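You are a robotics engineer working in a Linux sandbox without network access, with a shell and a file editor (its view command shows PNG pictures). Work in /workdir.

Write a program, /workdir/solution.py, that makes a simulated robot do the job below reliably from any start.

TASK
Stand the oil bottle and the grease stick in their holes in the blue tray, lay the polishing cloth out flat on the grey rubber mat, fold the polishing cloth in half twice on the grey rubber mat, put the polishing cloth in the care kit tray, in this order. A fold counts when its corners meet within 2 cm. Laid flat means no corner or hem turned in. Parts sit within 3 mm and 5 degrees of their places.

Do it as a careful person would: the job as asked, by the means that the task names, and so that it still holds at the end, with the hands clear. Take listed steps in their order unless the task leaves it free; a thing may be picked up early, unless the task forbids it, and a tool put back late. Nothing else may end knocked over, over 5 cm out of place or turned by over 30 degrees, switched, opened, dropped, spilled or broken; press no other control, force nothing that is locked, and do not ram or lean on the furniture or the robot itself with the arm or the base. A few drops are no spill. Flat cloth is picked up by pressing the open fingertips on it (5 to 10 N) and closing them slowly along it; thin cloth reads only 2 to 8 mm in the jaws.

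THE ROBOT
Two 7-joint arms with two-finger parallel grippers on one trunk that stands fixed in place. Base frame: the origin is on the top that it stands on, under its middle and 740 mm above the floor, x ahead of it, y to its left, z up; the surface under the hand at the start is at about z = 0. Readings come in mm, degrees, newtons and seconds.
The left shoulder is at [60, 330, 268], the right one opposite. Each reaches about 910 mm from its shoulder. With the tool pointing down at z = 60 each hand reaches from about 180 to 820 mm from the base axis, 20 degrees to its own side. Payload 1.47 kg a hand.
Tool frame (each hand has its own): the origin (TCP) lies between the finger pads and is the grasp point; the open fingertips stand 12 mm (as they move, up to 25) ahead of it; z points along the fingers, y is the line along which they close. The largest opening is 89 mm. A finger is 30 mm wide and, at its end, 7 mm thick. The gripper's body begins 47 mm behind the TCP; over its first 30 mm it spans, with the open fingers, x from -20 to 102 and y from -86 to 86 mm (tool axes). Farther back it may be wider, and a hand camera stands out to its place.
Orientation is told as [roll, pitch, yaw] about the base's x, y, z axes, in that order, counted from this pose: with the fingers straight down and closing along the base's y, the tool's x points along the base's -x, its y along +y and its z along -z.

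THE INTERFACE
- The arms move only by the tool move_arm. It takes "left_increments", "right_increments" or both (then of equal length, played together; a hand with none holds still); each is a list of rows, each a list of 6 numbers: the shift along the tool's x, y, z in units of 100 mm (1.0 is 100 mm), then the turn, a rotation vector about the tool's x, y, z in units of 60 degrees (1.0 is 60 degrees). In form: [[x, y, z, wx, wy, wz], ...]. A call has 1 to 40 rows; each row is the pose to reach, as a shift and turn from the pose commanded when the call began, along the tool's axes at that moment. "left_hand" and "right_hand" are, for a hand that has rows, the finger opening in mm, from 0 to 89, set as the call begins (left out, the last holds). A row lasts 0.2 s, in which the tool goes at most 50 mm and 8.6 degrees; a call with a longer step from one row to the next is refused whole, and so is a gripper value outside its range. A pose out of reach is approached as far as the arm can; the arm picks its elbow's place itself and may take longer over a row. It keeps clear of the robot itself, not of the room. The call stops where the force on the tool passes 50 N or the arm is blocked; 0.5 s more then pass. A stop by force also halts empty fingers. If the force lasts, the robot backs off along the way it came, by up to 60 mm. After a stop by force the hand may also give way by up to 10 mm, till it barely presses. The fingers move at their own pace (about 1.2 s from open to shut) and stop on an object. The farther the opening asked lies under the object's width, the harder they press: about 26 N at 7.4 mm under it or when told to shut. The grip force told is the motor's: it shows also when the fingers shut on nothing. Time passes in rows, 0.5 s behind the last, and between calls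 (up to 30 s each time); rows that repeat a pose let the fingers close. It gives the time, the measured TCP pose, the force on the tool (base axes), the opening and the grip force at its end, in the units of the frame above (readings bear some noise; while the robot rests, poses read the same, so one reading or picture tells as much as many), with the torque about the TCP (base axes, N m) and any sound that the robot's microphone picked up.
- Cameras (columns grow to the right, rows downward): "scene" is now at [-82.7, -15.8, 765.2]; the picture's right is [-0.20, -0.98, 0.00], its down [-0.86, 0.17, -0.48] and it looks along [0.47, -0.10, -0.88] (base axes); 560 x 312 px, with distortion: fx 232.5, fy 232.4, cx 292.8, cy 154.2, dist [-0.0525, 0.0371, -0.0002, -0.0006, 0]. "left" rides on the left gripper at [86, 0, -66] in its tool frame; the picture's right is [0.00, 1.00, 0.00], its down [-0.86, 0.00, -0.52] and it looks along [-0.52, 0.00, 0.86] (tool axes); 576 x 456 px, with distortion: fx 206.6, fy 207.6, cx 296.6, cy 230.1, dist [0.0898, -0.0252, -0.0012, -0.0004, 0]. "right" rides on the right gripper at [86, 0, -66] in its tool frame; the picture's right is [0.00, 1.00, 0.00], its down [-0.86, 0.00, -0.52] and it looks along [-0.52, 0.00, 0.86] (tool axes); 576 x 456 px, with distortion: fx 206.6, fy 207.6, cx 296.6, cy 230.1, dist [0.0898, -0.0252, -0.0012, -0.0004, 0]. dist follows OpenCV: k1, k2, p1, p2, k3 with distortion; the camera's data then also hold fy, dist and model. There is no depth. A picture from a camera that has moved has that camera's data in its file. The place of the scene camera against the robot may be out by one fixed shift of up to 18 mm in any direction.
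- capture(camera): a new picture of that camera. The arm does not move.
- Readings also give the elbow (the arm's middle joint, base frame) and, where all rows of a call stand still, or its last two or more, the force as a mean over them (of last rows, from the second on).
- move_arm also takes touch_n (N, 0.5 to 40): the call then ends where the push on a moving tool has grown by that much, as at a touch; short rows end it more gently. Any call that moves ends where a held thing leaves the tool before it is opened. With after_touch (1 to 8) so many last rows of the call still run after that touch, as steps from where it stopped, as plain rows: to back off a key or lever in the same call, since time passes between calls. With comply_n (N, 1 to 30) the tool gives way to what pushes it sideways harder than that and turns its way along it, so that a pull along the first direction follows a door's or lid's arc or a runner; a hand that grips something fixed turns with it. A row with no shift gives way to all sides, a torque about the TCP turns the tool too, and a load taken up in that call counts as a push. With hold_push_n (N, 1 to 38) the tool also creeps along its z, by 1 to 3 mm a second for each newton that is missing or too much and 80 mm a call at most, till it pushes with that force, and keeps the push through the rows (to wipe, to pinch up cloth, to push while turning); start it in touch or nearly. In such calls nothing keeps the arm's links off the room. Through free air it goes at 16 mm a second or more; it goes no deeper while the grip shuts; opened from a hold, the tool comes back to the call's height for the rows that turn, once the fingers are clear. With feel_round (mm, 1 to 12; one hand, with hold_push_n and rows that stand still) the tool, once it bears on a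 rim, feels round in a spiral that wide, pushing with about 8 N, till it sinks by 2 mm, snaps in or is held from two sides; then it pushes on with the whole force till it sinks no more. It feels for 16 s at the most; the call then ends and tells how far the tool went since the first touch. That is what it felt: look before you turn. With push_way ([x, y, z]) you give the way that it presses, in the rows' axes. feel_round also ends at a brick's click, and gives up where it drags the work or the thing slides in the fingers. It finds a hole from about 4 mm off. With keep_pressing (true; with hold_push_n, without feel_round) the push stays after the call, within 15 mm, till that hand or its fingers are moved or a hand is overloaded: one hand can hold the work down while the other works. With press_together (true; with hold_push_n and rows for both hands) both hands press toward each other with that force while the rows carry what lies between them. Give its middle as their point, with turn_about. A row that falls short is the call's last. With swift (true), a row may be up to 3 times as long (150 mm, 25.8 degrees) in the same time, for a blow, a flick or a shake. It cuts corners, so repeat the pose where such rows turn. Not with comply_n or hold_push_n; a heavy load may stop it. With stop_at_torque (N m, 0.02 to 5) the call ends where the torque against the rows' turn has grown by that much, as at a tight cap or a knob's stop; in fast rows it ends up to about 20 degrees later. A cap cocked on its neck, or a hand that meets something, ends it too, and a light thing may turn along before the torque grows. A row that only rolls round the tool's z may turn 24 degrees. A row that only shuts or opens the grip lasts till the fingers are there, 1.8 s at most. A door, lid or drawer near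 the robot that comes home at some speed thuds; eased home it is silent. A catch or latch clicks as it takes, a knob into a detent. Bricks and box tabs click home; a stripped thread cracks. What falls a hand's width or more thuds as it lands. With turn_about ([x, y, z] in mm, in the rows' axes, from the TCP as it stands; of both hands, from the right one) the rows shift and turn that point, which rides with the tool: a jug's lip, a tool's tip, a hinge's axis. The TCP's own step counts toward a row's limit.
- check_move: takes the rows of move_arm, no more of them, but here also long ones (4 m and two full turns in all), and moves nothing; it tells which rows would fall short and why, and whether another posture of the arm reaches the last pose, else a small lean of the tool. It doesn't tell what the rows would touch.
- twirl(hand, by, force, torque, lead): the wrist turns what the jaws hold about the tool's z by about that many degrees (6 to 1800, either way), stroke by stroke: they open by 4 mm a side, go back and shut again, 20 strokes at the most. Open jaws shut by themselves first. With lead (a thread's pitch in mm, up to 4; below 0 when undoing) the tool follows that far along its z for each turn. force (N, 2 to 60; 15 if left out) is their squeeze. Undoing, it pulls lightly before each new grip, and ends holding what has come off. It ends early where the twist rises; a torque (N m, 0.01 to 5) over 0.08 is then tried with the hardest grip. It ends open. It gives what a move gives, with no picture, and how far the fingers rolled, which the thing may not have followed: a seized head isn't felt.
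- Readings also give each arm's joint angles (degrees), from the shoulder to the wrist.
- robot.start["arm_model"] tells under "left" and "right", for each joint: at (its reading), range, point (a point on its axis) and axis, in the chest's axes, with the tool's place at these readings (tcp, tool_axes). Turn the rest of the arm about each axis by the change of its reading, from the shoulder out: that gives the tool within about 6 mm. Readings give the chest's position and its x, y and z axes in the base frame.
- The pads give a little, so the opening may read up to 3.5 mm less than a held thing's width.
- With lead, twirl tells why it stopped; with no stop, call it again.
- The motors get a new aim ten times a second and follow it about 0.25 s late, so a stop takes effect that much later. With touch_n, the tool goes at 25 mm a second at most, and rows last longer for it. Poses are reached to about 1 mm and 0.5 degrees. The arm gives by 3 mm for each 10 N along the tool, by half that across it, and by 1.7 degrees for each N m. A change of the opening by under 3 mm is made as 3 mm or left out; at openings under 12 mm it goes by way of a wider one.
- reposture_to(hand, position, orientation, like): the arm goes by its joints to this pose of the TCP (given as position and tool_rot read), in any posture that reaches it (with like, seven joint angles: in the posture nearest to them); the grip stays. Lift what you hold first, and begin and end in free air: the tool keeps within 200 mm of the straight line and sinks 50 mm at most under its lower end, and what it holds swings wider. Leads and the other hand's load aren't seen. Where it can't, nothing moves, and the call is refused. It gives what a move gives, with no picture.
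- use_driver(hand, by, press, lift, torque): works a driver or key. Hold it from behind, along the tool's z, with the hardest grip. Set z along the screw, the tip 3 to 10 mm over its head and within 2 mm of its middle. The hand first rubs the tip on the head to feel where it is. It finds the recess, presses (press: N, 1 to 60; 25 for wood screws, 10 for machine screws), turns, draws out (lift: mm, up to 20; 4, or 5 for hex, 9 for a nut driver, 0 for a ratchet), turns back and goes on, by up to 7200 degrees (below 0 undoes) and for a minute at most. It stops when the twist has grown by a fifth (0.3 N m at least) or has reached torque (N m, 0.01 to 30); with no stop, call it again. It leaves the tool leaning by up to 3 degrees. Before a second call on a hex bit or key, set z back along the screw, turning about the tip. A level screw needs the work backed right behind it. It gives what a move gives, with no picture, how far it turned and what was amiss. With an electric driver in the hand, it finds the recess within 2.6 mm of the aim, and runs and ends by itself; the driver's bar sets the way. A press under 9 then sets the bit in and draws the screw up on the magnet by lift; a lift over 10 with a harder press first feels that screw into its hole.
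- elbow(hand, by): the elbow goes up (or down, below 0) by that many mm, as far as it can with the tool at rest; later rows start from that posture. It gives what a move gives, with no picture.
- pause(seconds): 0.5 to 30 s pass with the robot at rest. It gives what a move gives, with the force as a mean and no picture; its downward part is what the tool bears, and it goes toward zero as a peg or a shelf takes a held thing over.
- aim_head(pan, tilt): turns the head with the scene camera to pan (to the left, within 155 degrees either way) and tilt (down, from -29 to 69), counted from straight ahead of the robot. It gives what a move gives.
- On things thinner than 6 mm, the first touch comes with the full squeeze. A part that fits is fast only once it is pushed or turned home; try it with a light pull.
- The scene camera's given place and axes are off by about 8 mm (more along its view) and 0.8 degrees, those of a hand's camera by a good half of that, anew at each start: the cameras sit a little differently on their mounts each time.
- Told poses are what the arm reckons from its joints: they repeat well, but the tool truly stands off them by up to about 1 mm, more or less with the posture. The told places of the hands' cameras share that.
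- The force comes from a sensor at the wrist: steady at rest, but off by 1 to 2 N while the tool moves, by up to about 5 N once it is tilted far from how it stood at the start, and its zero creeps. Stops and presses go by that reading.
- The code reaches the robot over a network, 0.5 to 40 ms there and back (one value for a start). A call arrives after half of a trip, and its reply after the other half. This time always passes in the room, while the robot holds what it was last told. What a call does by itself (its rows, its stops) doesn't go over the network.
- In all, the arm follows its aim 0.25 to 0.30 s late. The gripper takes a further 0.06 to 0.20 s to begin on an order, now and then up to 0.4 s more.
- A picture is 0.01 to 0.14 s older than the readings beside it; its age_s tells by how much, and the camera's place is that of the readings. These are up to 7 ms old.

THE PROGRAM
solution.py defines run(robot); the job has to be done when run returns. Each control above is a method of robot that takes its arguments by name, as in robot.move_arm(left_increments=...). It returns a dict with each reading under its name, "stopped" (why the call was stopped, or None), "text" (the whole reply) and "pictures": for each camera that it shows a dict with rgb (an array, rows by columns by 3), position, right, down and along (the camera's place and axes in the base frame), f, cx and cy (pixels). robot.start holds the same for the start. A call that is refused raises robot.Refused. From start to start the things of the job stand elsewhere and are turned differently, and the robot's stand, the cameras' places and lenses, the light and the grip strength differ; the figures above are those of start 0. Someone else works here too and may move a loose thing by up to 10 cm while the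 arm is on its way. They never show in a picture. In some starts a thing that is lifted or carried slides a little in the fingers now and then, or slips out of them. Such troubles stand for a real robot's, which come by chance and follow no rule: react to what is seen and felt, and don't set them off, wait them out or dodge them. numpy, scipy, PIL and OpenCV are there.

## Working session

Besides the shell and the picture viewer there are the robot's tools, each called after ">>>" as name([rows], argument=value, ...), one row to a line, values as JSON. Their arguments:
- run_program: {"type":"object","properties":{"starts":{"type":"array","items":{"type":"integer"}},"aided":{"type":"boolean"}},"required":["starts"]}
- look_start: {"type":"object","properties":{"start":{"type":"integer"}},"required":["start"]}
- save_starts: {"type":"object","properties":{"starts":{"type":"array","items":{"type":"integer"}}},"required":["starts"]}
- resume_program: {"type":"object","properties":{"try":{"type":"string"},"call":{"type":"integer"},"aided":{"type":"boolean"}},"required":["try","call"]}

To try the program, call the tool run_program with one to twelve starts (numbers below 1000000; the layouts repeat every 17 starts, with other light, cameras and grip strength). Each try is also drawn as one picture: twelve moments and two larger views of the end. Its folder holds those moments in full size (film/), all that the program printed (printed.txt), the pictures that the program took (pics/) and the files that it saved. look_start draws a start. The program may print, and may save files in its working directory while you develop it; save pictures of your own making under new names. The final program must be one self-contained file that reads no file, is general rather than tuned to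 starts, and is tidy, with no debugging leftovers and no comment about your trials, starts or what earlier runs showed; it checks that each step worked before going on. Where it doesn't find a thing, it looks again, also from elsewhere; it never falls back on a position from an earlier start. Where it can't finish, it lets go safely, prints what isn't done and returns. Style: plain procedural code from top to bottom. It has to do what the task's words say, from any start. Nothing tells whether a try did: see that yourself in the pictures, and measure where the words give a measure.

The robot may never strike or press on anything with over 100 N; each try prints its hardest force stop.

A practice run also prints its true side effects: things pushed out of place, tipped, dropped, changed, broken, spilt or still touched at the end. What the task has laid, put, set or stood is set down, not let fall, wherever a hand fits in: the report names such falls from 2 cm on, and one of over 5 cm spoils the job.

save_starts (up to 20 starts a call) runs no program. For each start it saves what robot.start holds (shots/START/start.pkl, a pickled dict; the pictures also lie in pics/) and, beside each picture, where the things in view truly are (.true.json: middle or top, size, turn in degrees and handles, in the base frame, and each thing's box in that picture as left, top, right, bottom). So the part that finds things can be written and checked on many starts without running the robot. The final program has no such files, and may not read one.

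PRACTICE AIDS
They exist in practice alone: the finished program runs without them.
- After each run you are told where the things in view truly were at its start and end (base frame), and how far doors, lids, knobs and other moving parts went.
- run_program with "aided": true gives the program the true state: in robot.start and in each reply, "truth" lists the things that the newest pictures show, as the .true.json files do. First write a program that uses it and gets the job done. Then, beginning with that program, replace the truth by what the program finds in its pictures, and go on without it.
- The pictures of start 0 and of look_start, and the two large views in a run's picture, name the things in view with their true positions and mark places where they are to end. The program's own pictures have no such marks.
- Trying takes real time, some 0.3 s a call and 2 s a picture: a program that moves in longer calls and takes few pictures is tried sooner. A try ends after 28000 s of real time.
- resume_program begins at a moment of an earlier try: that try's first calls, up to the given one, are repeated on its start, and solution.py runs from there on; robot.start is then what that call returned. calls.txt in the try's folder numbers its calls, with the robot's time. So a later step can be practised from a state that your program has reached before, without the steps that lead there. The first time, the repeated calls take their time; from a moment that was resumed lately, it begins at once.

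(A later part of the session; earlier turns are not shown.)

View /workdir/tmp/a.png

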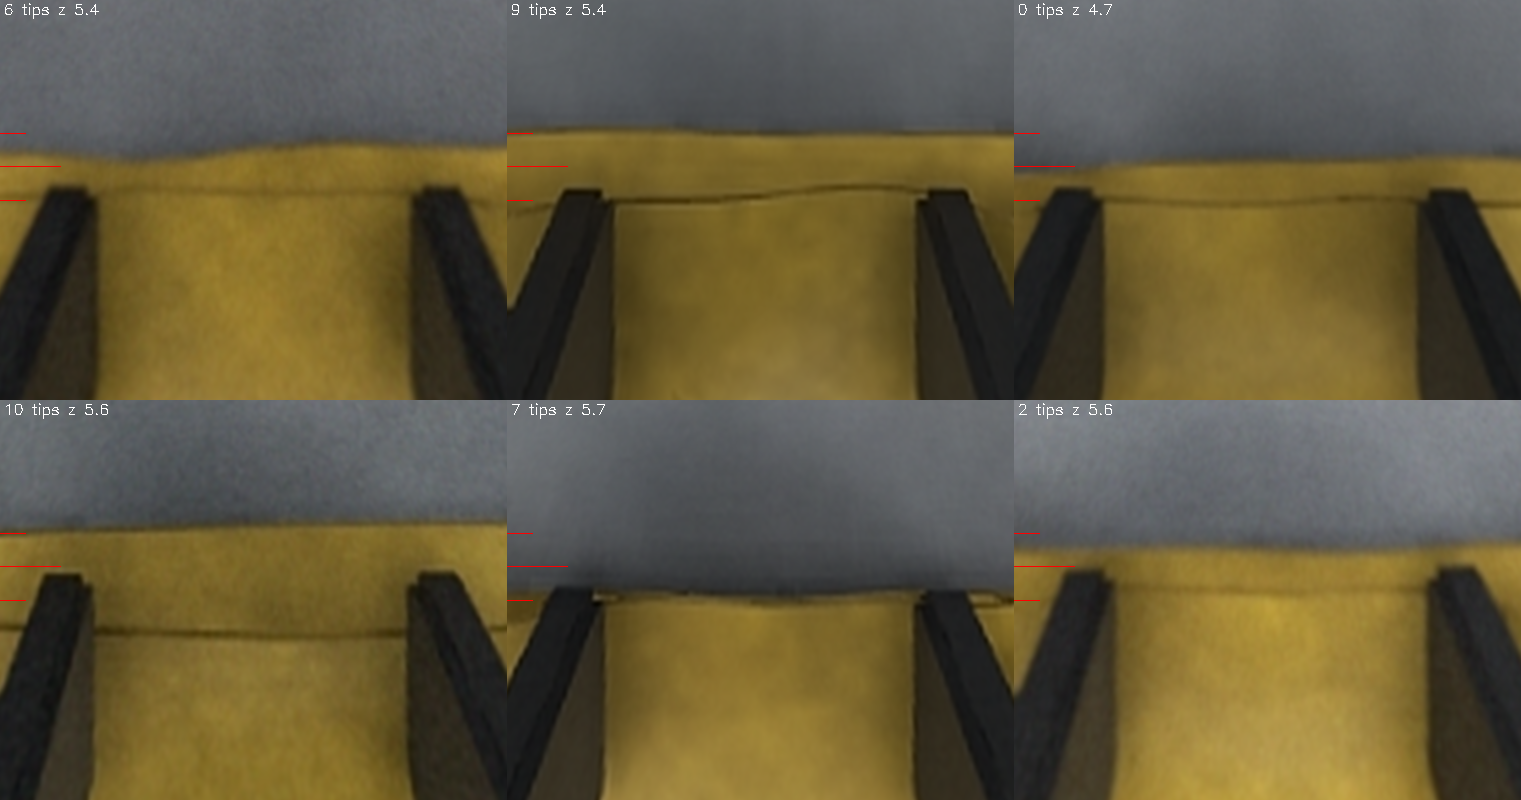

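```bash
cd /workdir; wc -l src/*.py
```

```text
  368 src/p0_head.py
  459 src/p1_sight.py
  190 src/p2_parts.py
  421 src/p3_cloth.py
  234 src/p4_fold.py
   43 src/p5_run.py
 1715 total
```

```bash
cd /workdir; cat src/p0_head.py
```

```text
"""Stow the oil bottle and the grease stick, then flatten, fold and stow the polishing cloth.

Lengths are in mm and angles in degrees, in the robot's base frame. A step that
finds it has not worked raises RuntimeError; its caller lets go, looks again and
starts over from what it sees.
"""
import itertools

import cv2
import numpy as np
from scipy.ndimage import gaussian_filter1d, map_coordinates, maximum_filter1d
from scipy.optimize import least_squares, minimize
from scipy.spatial.transform import Rotation

HANDS = ("left", "right")
OTHER = {"left": "right", "right": "left"}
SIDE = {"left": 1, "right": -1}
UP = np.array([0.0, 0.0, 1.0])
TOOL_DOWN = np.diag([-1.0, 1.0, -1.0])
TIP = 25.0                      # shut fingertips ahead of the TCP
CLEAR = 150.0                   # TCP height that clears everything on the table
HOVER = 82.0                    # how far above its grasp a hand clears a part
LOW, OVER_TRAY = 14.0, 46.0     # a carried part's foot above the table, and above the tray
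APART = 225.0                   # hands this far apart cannot meet, however they are turned
GRIPPER = np.array([(x, y, z) for x in (-15, 15) for half, z in ((35, 22), (45, -10), (70, -47)) for y in (-half, half)]
                   + [(x, y, -47) for x in (45, 75, 102) for y in (-30, 0, 30)])

MAT_SIZE, MAT_Z = (410.0, 370.0), 3.0
TRAY_SIZE, TRAY_Z, TRAY_FLOOR = (234.0, 294.0), 30.0, 4.0
STRIP_Z, HOLE_FLOOR, STRIP_OFFSET, HOLE_OFFSET, BAY_OFFSET = 27.0, 6.0, 115.0, 68.5, 30.0
BAY, CLOTH = 224.0, 330.0

LAYER = 1.3
PUSH = 9                        # N, of the fingertips on cloth

# Stances of the fingers at an edge of the cloth: how far inside it the inner one stands, and their gap.
# On the folded cloth it first draws the top layer back, as the bottom layer will lag when it is dragged.
PINCH = [(42, gap) for gap in (54, 38, 25, 14, 0)]
PINCH_FOLDED = [(36, 54), (44, 54), (44, 38), (44, 25), (44, 14), (44, 0)]
SMOOTH = [(64, gap) for gap in (40, 52, 64, 74)]
RIDGE_GAPS = (46, 35, 24, 12, 0)

# Ways of the fingertips, as distance toward the cloth's body and height above the mat.
# They end a little above it, where a pinched edge has room to spring open.
DRAG = [(430, 440), (380, 330), (30, 50), (0, 30)]
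TRAIL = [(310, 310), (280, 270), (20, 42), (0, 26)]
LAYS = [[(lead, 322), (lead - 50, 283), (20, 50), (0, 24)] for lead in (370, 342, 300)]
FOLD_LAY = [(235, 175), (190, 150), (150, 118), (45, 45), (0, 24)]
INTO_BAY = [(215, 56), (150, 56), (70, 46), (20, 32), (0, 22)]

# By the layers that a fold takes: the half turns that the hands may have, and the rolls with which they may lay it down.
FLIPS = {1: (0, 180), 2: (0,)}
ROLLS = {1: (0,), 2: (28, 20, 12)}

# Outlines are rings (height from, radius from, height to, radius to, colour). The
# first of the colours is the one to search for, and lies about the key height.
PARTS = {
    "oil bottle": {
        "width": 32, "height": 94, "hole": 17.4, "colours": ("red", "yellow", "white"), "key height": 75,
        "outline": [(0, 15.8, 26.5, 15.8, "white"), (26.5, 15.8, 52, 15.8, "yellow"), (52, 15.8, 57, 15, "white"),
                    (57, 15, 65.5, 9, "white"), (65.5, 8.5, 76.7, 8.5, "red"), (76.7, 3.4, 94, 1.6, "red")]},
    "grease stick": {
        "width": 22, "height": 64, "hole": 12.2, "colours": ("sky", "black"), "key height": 24,
        "outline": [(1.5, 10, 52.4, 10.3, "sky"), (52.4, 10.6, 64, 10.6, "black")]},
}

G = {}                          # the robot, its last reading and what has been found


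# ---------------------------------------------------------------- geometry

def way(angle):
    return np.array([np.cos(np.radians(angle)), np.sin(np.radians(angle))])


def bearing(v):
    return np.degrees(np.arctan2(v[1], v[0]))


def wrap(angle):
    return (angle + 180) % 360 - 180


def length(v):
    return np.linalg.norm(v, axis=-1)


def unit(v):
    return v / np.maximum(length(v), 1e-9)[..., None]


def at(xy, z):
    xy = np.asarray(xy, float)[..., :2]
    return np.concatenate([xy, np.broadcast_to(z, xy.shape[:-1])[..., None]], -1)


def local(points, middle, angle):
    """Points of the table in the axes of something that lies at middle, turned by angle."""
    return (np.asarray(points)[..., :2] - middle) @ np.c_[way(angle), way(angle + 90)]


def beyond_mat(points):
    """How far points lie outside the mat; below zero inside it."""
    return (np.abs(local(points, *G["mat"])) - np.divide(MAT_SIZE, 2)).max(-1)


def beyond_tray(points):
    return (np.abs(local(points, *G["tray"])) - np.divide(TRAY_SIZE[::-1], 2)).max(-1)


def turn(vector):
    return Rotation.from_rotvec(np.radians(vector)).as_matrix()


def leaning(direction, angle):
    """The turn that swings downward fingers toward a level direction."""
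    return turn(angle * np.array([direction[1], -direction[0], 0.0]))


def tool(yaw):
    return turn(yaw * UP) @ TOOL_DOWN


# ---------------------------------------------------------------- reach

def azimuth(hand, p):
    return bearing(p[:2] - G["shoulder"][hand][:2])


def wrist_turn(hand, p, yaw):
    """Where the last joint stands in its travel, 0 to 360; it cannot pass those ends."""
    return SIDE[hand] * (yaw - azimuth(hand, p)) % 360


def overreach(hand, p, R, margin=0):
    """By how much the wrist would be too far from the shoulder or too near to it."""
    out = p - G["shoulder"][hand]
    wrist = out - 247 * R[:, 2] - 76 * unit(out - (out @ R[:, 2]) * R[:, 2])
    return max(length(wrist) - 635 + margin, 168 + margin - wrist[:2] @ unit(out[:2]), 0)


def lean_needed(hand, tip):
    """The least lean, outward or (below zero) inward, with which the fingertips reach tip."""
    out = tip - G["shoulder"][hand]
    angles = np.array(sorted(np.arange(-46, 47, 2.0), key=abs))
    s, c = np.sin(np.radians(angles)), np.cos(np.radians(angles))
    radius = length(out[:2]) - (247 + TIP) * s - 76 * c
    height = out[2] + (247 + TIP) * c - 76 * s
    miss = np.maximum(np.maximum(np.hypot(radius, height) - 622, 172 - radius), 0)
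    return angles[np.argmin(miss)], miss.min()


def tip_pose(hand, tip, yaw):
    """The pose with the fingertips at tip, upright where the arm allows."""
    R = leaning(way(azimuth(hand, tip)), lean_needed(hand, tip)[0]) @ tool(yaw)
    return tip - TIP * R[:, 2], R


def nearness(hand, tip):
    """By how much the fingertips are too near the robot's own body or the stowed parts."""
    cost = max(150 - length(tip[:2] - G["shoulder"][hand][:2]), 0) * (tip[2] < 200)
    cost += max(260 - length(tip[:2] - G["shoulder"][OTHER[hand]][:2]), 0)
    cost += max(170 - length(tip[:2]), 0)
    return cost + sum(max(120 - length(tip[:2] - place), 0) for place in G["stowed"].values()) * (tip[2] < 110) / 2


def strain(hand, tip):
    """How awkward a place is for a hand: its lean, and its nearness to what it must not touch."""
    lean, miss = lean_needed(hand, tip)
    return abs(lean) + 3 * miss + nearness(hand, tip)


def yaw_cost(hand, tips, yaws):
    """How badly a run of poses suits the last joint, or swings the camera into something."""
    angles = np.unwrap([wrist_turn(hand, p, yaw) for p, yaw in zip(tips, yaws)], period=360)
    cost = 10 * max(14 - angles.min(), angles.max() - 346, 0) + np.abs(angles - 170).max() / 40
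    for tip, yaw in zip(tips, yaws):
        camera = tip[:2] - 95 * way(yaw)
        cost += max(110 - length(camera), 0)
        cost += sum(max(130 - length(camera - G["shoulder"][h][:2]), 0) for h in HANDS)
        cost += sum(max(85 - length(camera - place), 0) for place in G["stowed"].values()) * (tip[2] < 70)
        if OTHER[hand] in G["holding"]:
            cost += max(170 - length(camera - pose_of(OTHER[hand])[0][:2]), 0)
    return cost


def best_yaw(hand, tips, yaws):
    """The fingers look alike after half a turn: give the first yaw in its better version."""
    return yaws[0] + min((0, 180), key=lambda k: yaw_cost(hand, tips, np.add(yaws, k)))


# ---------------------------------------------------------------- motion

def reading(hand, name):
    return G["reading"][hand + "_" + name]


def pose_of(hand):
    R = Rotation.from_euler("xyz", reading(hand, "tool_rot"), degrees=True).as_matrix()
    return np.array(reading(hand, "position"), float), R @ TOOL_DOWN


def shifted(hand, by):
    p, R = pose_of(hand)
    return p + by, R


def yaw_and_lean(hand, p, R):
    axis = np.cross(-UP, R[:, 2])
    lean = unit(axis) * np.degrees(np.arctan2(length(axis), -R[2, 2]))
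    turned = wrist_turn(hand, p, bearing(-(turn(lean).T @ R)[:, 0]))
    if np.allclose(p, pose_of(hand)[0]) and np.allclose(R, pose_of(hand)[1]):
        joint = reading(hand, "joint angles")[6] + 180
        turned = joint + wrap(turned - joint)
    return azimuth(hand, p) + SIDE[hand] * turned, lean


def between(hand, start, end, count, arc):
    """Poses from start to end, straight or in an arc about the shoulder, within the last joint's travel."""
    (p0, _), (p1, _) = start, end
    (yaw0, lean0), (yaw1, lean1) = yaw_and_lean(hand, *start), yaw_and_lean(hand, *end)
    centre = G["shoulder"][hand][:2]
    poses = []
    for t in np.arange(1, count + 1) / count:
        p = p0 + t * (p1 - p0)
        if arc:
            radius = (1 - t) * length(p0[:2] - centre) + t * length(p1[:2] - centre)
            p = at(centre + radius * way((1 - t) * azimuth(hand, p0) + t * azimuth(hand, p1)), p[2])
        poses.append((p, turn(lean0 + t * (lean1 - lean0)) @ tool(yaw0 + t * (yaw1 - yaw0))))
    return poses


def increment(start, end):
    (p0, R0), (p1, R1) = start, end
    return np.r_[R0.T @ (p1 - p0) / 100, np.degrees(Rotation.from_matrix(R0.T @ R1).as_rotvec()) / 60]


def rows_needed(hand, start, end, step, arc):
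    poses = [start] + between(hand, start, end, 12, arc)
    steps = np.array([increment(a, b) for a, b in zip(poses, poses[1:])])
    return max(1, int(np.ceil(12 * max(100 * length(steps[:, :3]).max() / step, 60 * length(steps[:, 3:]).max() / 8))))


def play(paths, grip=None, starts=None, **options):
    """Run one call's worth of poses for each hand, counted from its start or else from where it is."""
    for hand, poses in paths.items():
        options[hand + "_increments"] = [increment(starts[hand] if starts else pose_of(hand), pose).tolist() for pose in poses]
        if grip is not None:
            options[hand + "_hand"] = float(grip)
    try:
        G["reading"] = G["robot"].move_arm(**options)
    except G["robot"].Refused as refusal:
        raise RuntimeError("a move was refused: %s" % refusal)
    return G["reading"]["stopped"]


def move(goals, step=45, grip=None, rest=0, arc=False, exact=True, **options):
    """Take the hands, in step, through their lists of poses. True if a touch ended the move."""
    goals = {hand: list(poses) for hand, poses in goals.items()}
    for _ in range(12):
        paths, stage = {hand: [] for hand in goals}, []
        starts = {hand: pose_of(hand) for hand in goals}
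        for k, ends in enumerate(zip(*goals.values())):
            ends = dict(zip(goals, ends))
            count = max(rows_needed(hand, starts[hand], ends[hand], step, arc) for hand in goals)
            for hand in goals:
                paths[hand] += between(hand, starts[hand], ends[hand], count, arc)
            starts = ends
            stage += [k] * count
        paths = {hand: (poses + poses[-1:] * rest)[:40] for hand, poses in paths.items()}
        stopped = play(paths, grip, **options)
        grip, done = None, 40
        if stopped and "left the tool" in stopped:
            # Cloth that settles in the jaws is told in the same words as a loss.
            check_hold()
            done = int(stopped.split("row ")[1].split()[0]) - 1
        elif stopped and "touch_n" in options:
            return True
        elif stopped:
            raise RuntimeError("the arm was stopped: " + stopped)
        elif exact:
            for hand, poses in paths.items():
                miss = increment(pose_of(hand), poses[-1])
                if 100 * length(miss[:3]) > 12 or 60 * length(miss[3:]) > 6:
                    raise RuntimeError("the %s hand fell short of its aim" % hand)
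        if done >= len(stage):
            check_hold()
            return False
        goals = {hand: poses[stage[done]:] for hand, poses in goals.items()}
    raise RuntimeError("a move kept being stopped")


def in_reach(goals):
    """Whether the hands can go through their lists of poses, in step, from where they are."""
    rows = {}
    for hand, poses in goals.items():
        legs = [between(hand, *leg, 3, k == 0) for k, leg in enumerate(itertools.pairwise([pose_of(hand), *poses]))]
        rows[hand + "_increments"] = [increment(pose_of(hand), pose).tolist() for leg in legs for pose in leg]
    try:
        return "short" not in G["robot"].check_move(**rows)["text"]
    except G["robot"].Refused:
        return False


def check_hold():
    for hand, least in G["holding"].items():
        if reading(hand, "finger_gap") < least:
            raise RuntimeError("the %s hand lost its hold" % hand)


def stay(hands, rows=1, grip=None, **options):
    return play({hand: [pose_of(hand)] * rows for hand in hands}, grip, **options)


def release(hands, gap):
    for hand in hands:
        G["holding"].pop(hand, None)
    stay(hands, 3, gap)


def parked(hand):
    """Off to the hand's own side, with its wrist turned much as it is."""
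    angle = SIDE[hand] * 25
    turned = np.clip(reading(hand, "joint angles")[6] + 180, 60, 300)
    return at(G["shoulder"][hand][:2] + 380 * way(angle), 300), tool(angle + SIDE[hand] * turned)


def travel(goals, **options):
    """Take empty hands to their poses over everything on the table; an idle hand makes room."""
    idle = [hand for hand in HANDS if hand not in goals and hand not in G["holding"]]
    travel_together({hand: parked(hand) for hand in idle if length(pose_of(hand)[0] - parked(hand)[0]) > 30}, grip=89)
    travel_together(goals, **options)


def travel_together(goals, **options):
    routes = {}
    for hand, (p1, R1) in goals.items():
        p0, R0 = pose_of(hand)
        floor = CLEAR if length(increment((p0, R0), (at(p1, p0[2]), R1))) > 0.7 else 0
        if p0[2] < max(floor, 80) - 10:
            move({hand: [(at(p0, max(floor, 80)), R0)]})
        routes[hand] = [(at(p1, max(p1[2], floor)), R1), (p1, R1)]
    if routes:
        move(routes, arc=True, **options)


def let_go():
    """Set down whatever is still in the fingers, open them and draw the hands up."""
    holding = [hand for hand in G["holding"] if reading(hand, "finger_gap") >= G["holding"][hand]]
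    G["holding"].clear()

    def to_height(hands, z, **options):
        if hands:
            move({hand: [(at(pose_of(hand)[0], z), pose_of(hand)[1])] for hand in hands}, exact=False, **options)

    def open_and_leave(hand):
        if pose_of(hand)[0][2] < CLEAR:
            stay([hand], 3, max(50, reading(hand, "finger_gap")))
            to_height([hand], CLEAR)

    steps = [lambda: to_height([hand for hand in holding if pose_of(hand)[0][2] > 130], 130),
             lambda: to_height([hand for hand in holding if pose_of(hand)[0][2] > 60], 45, step=5, touch_n=4),
             *(lambda hand=hand: open_and_leave(hand) for hand in HANDS)]
    for step in steps:
        try:
            step()
        except RuntimeError as trouble:
            print("While letting go:", trouble)
```

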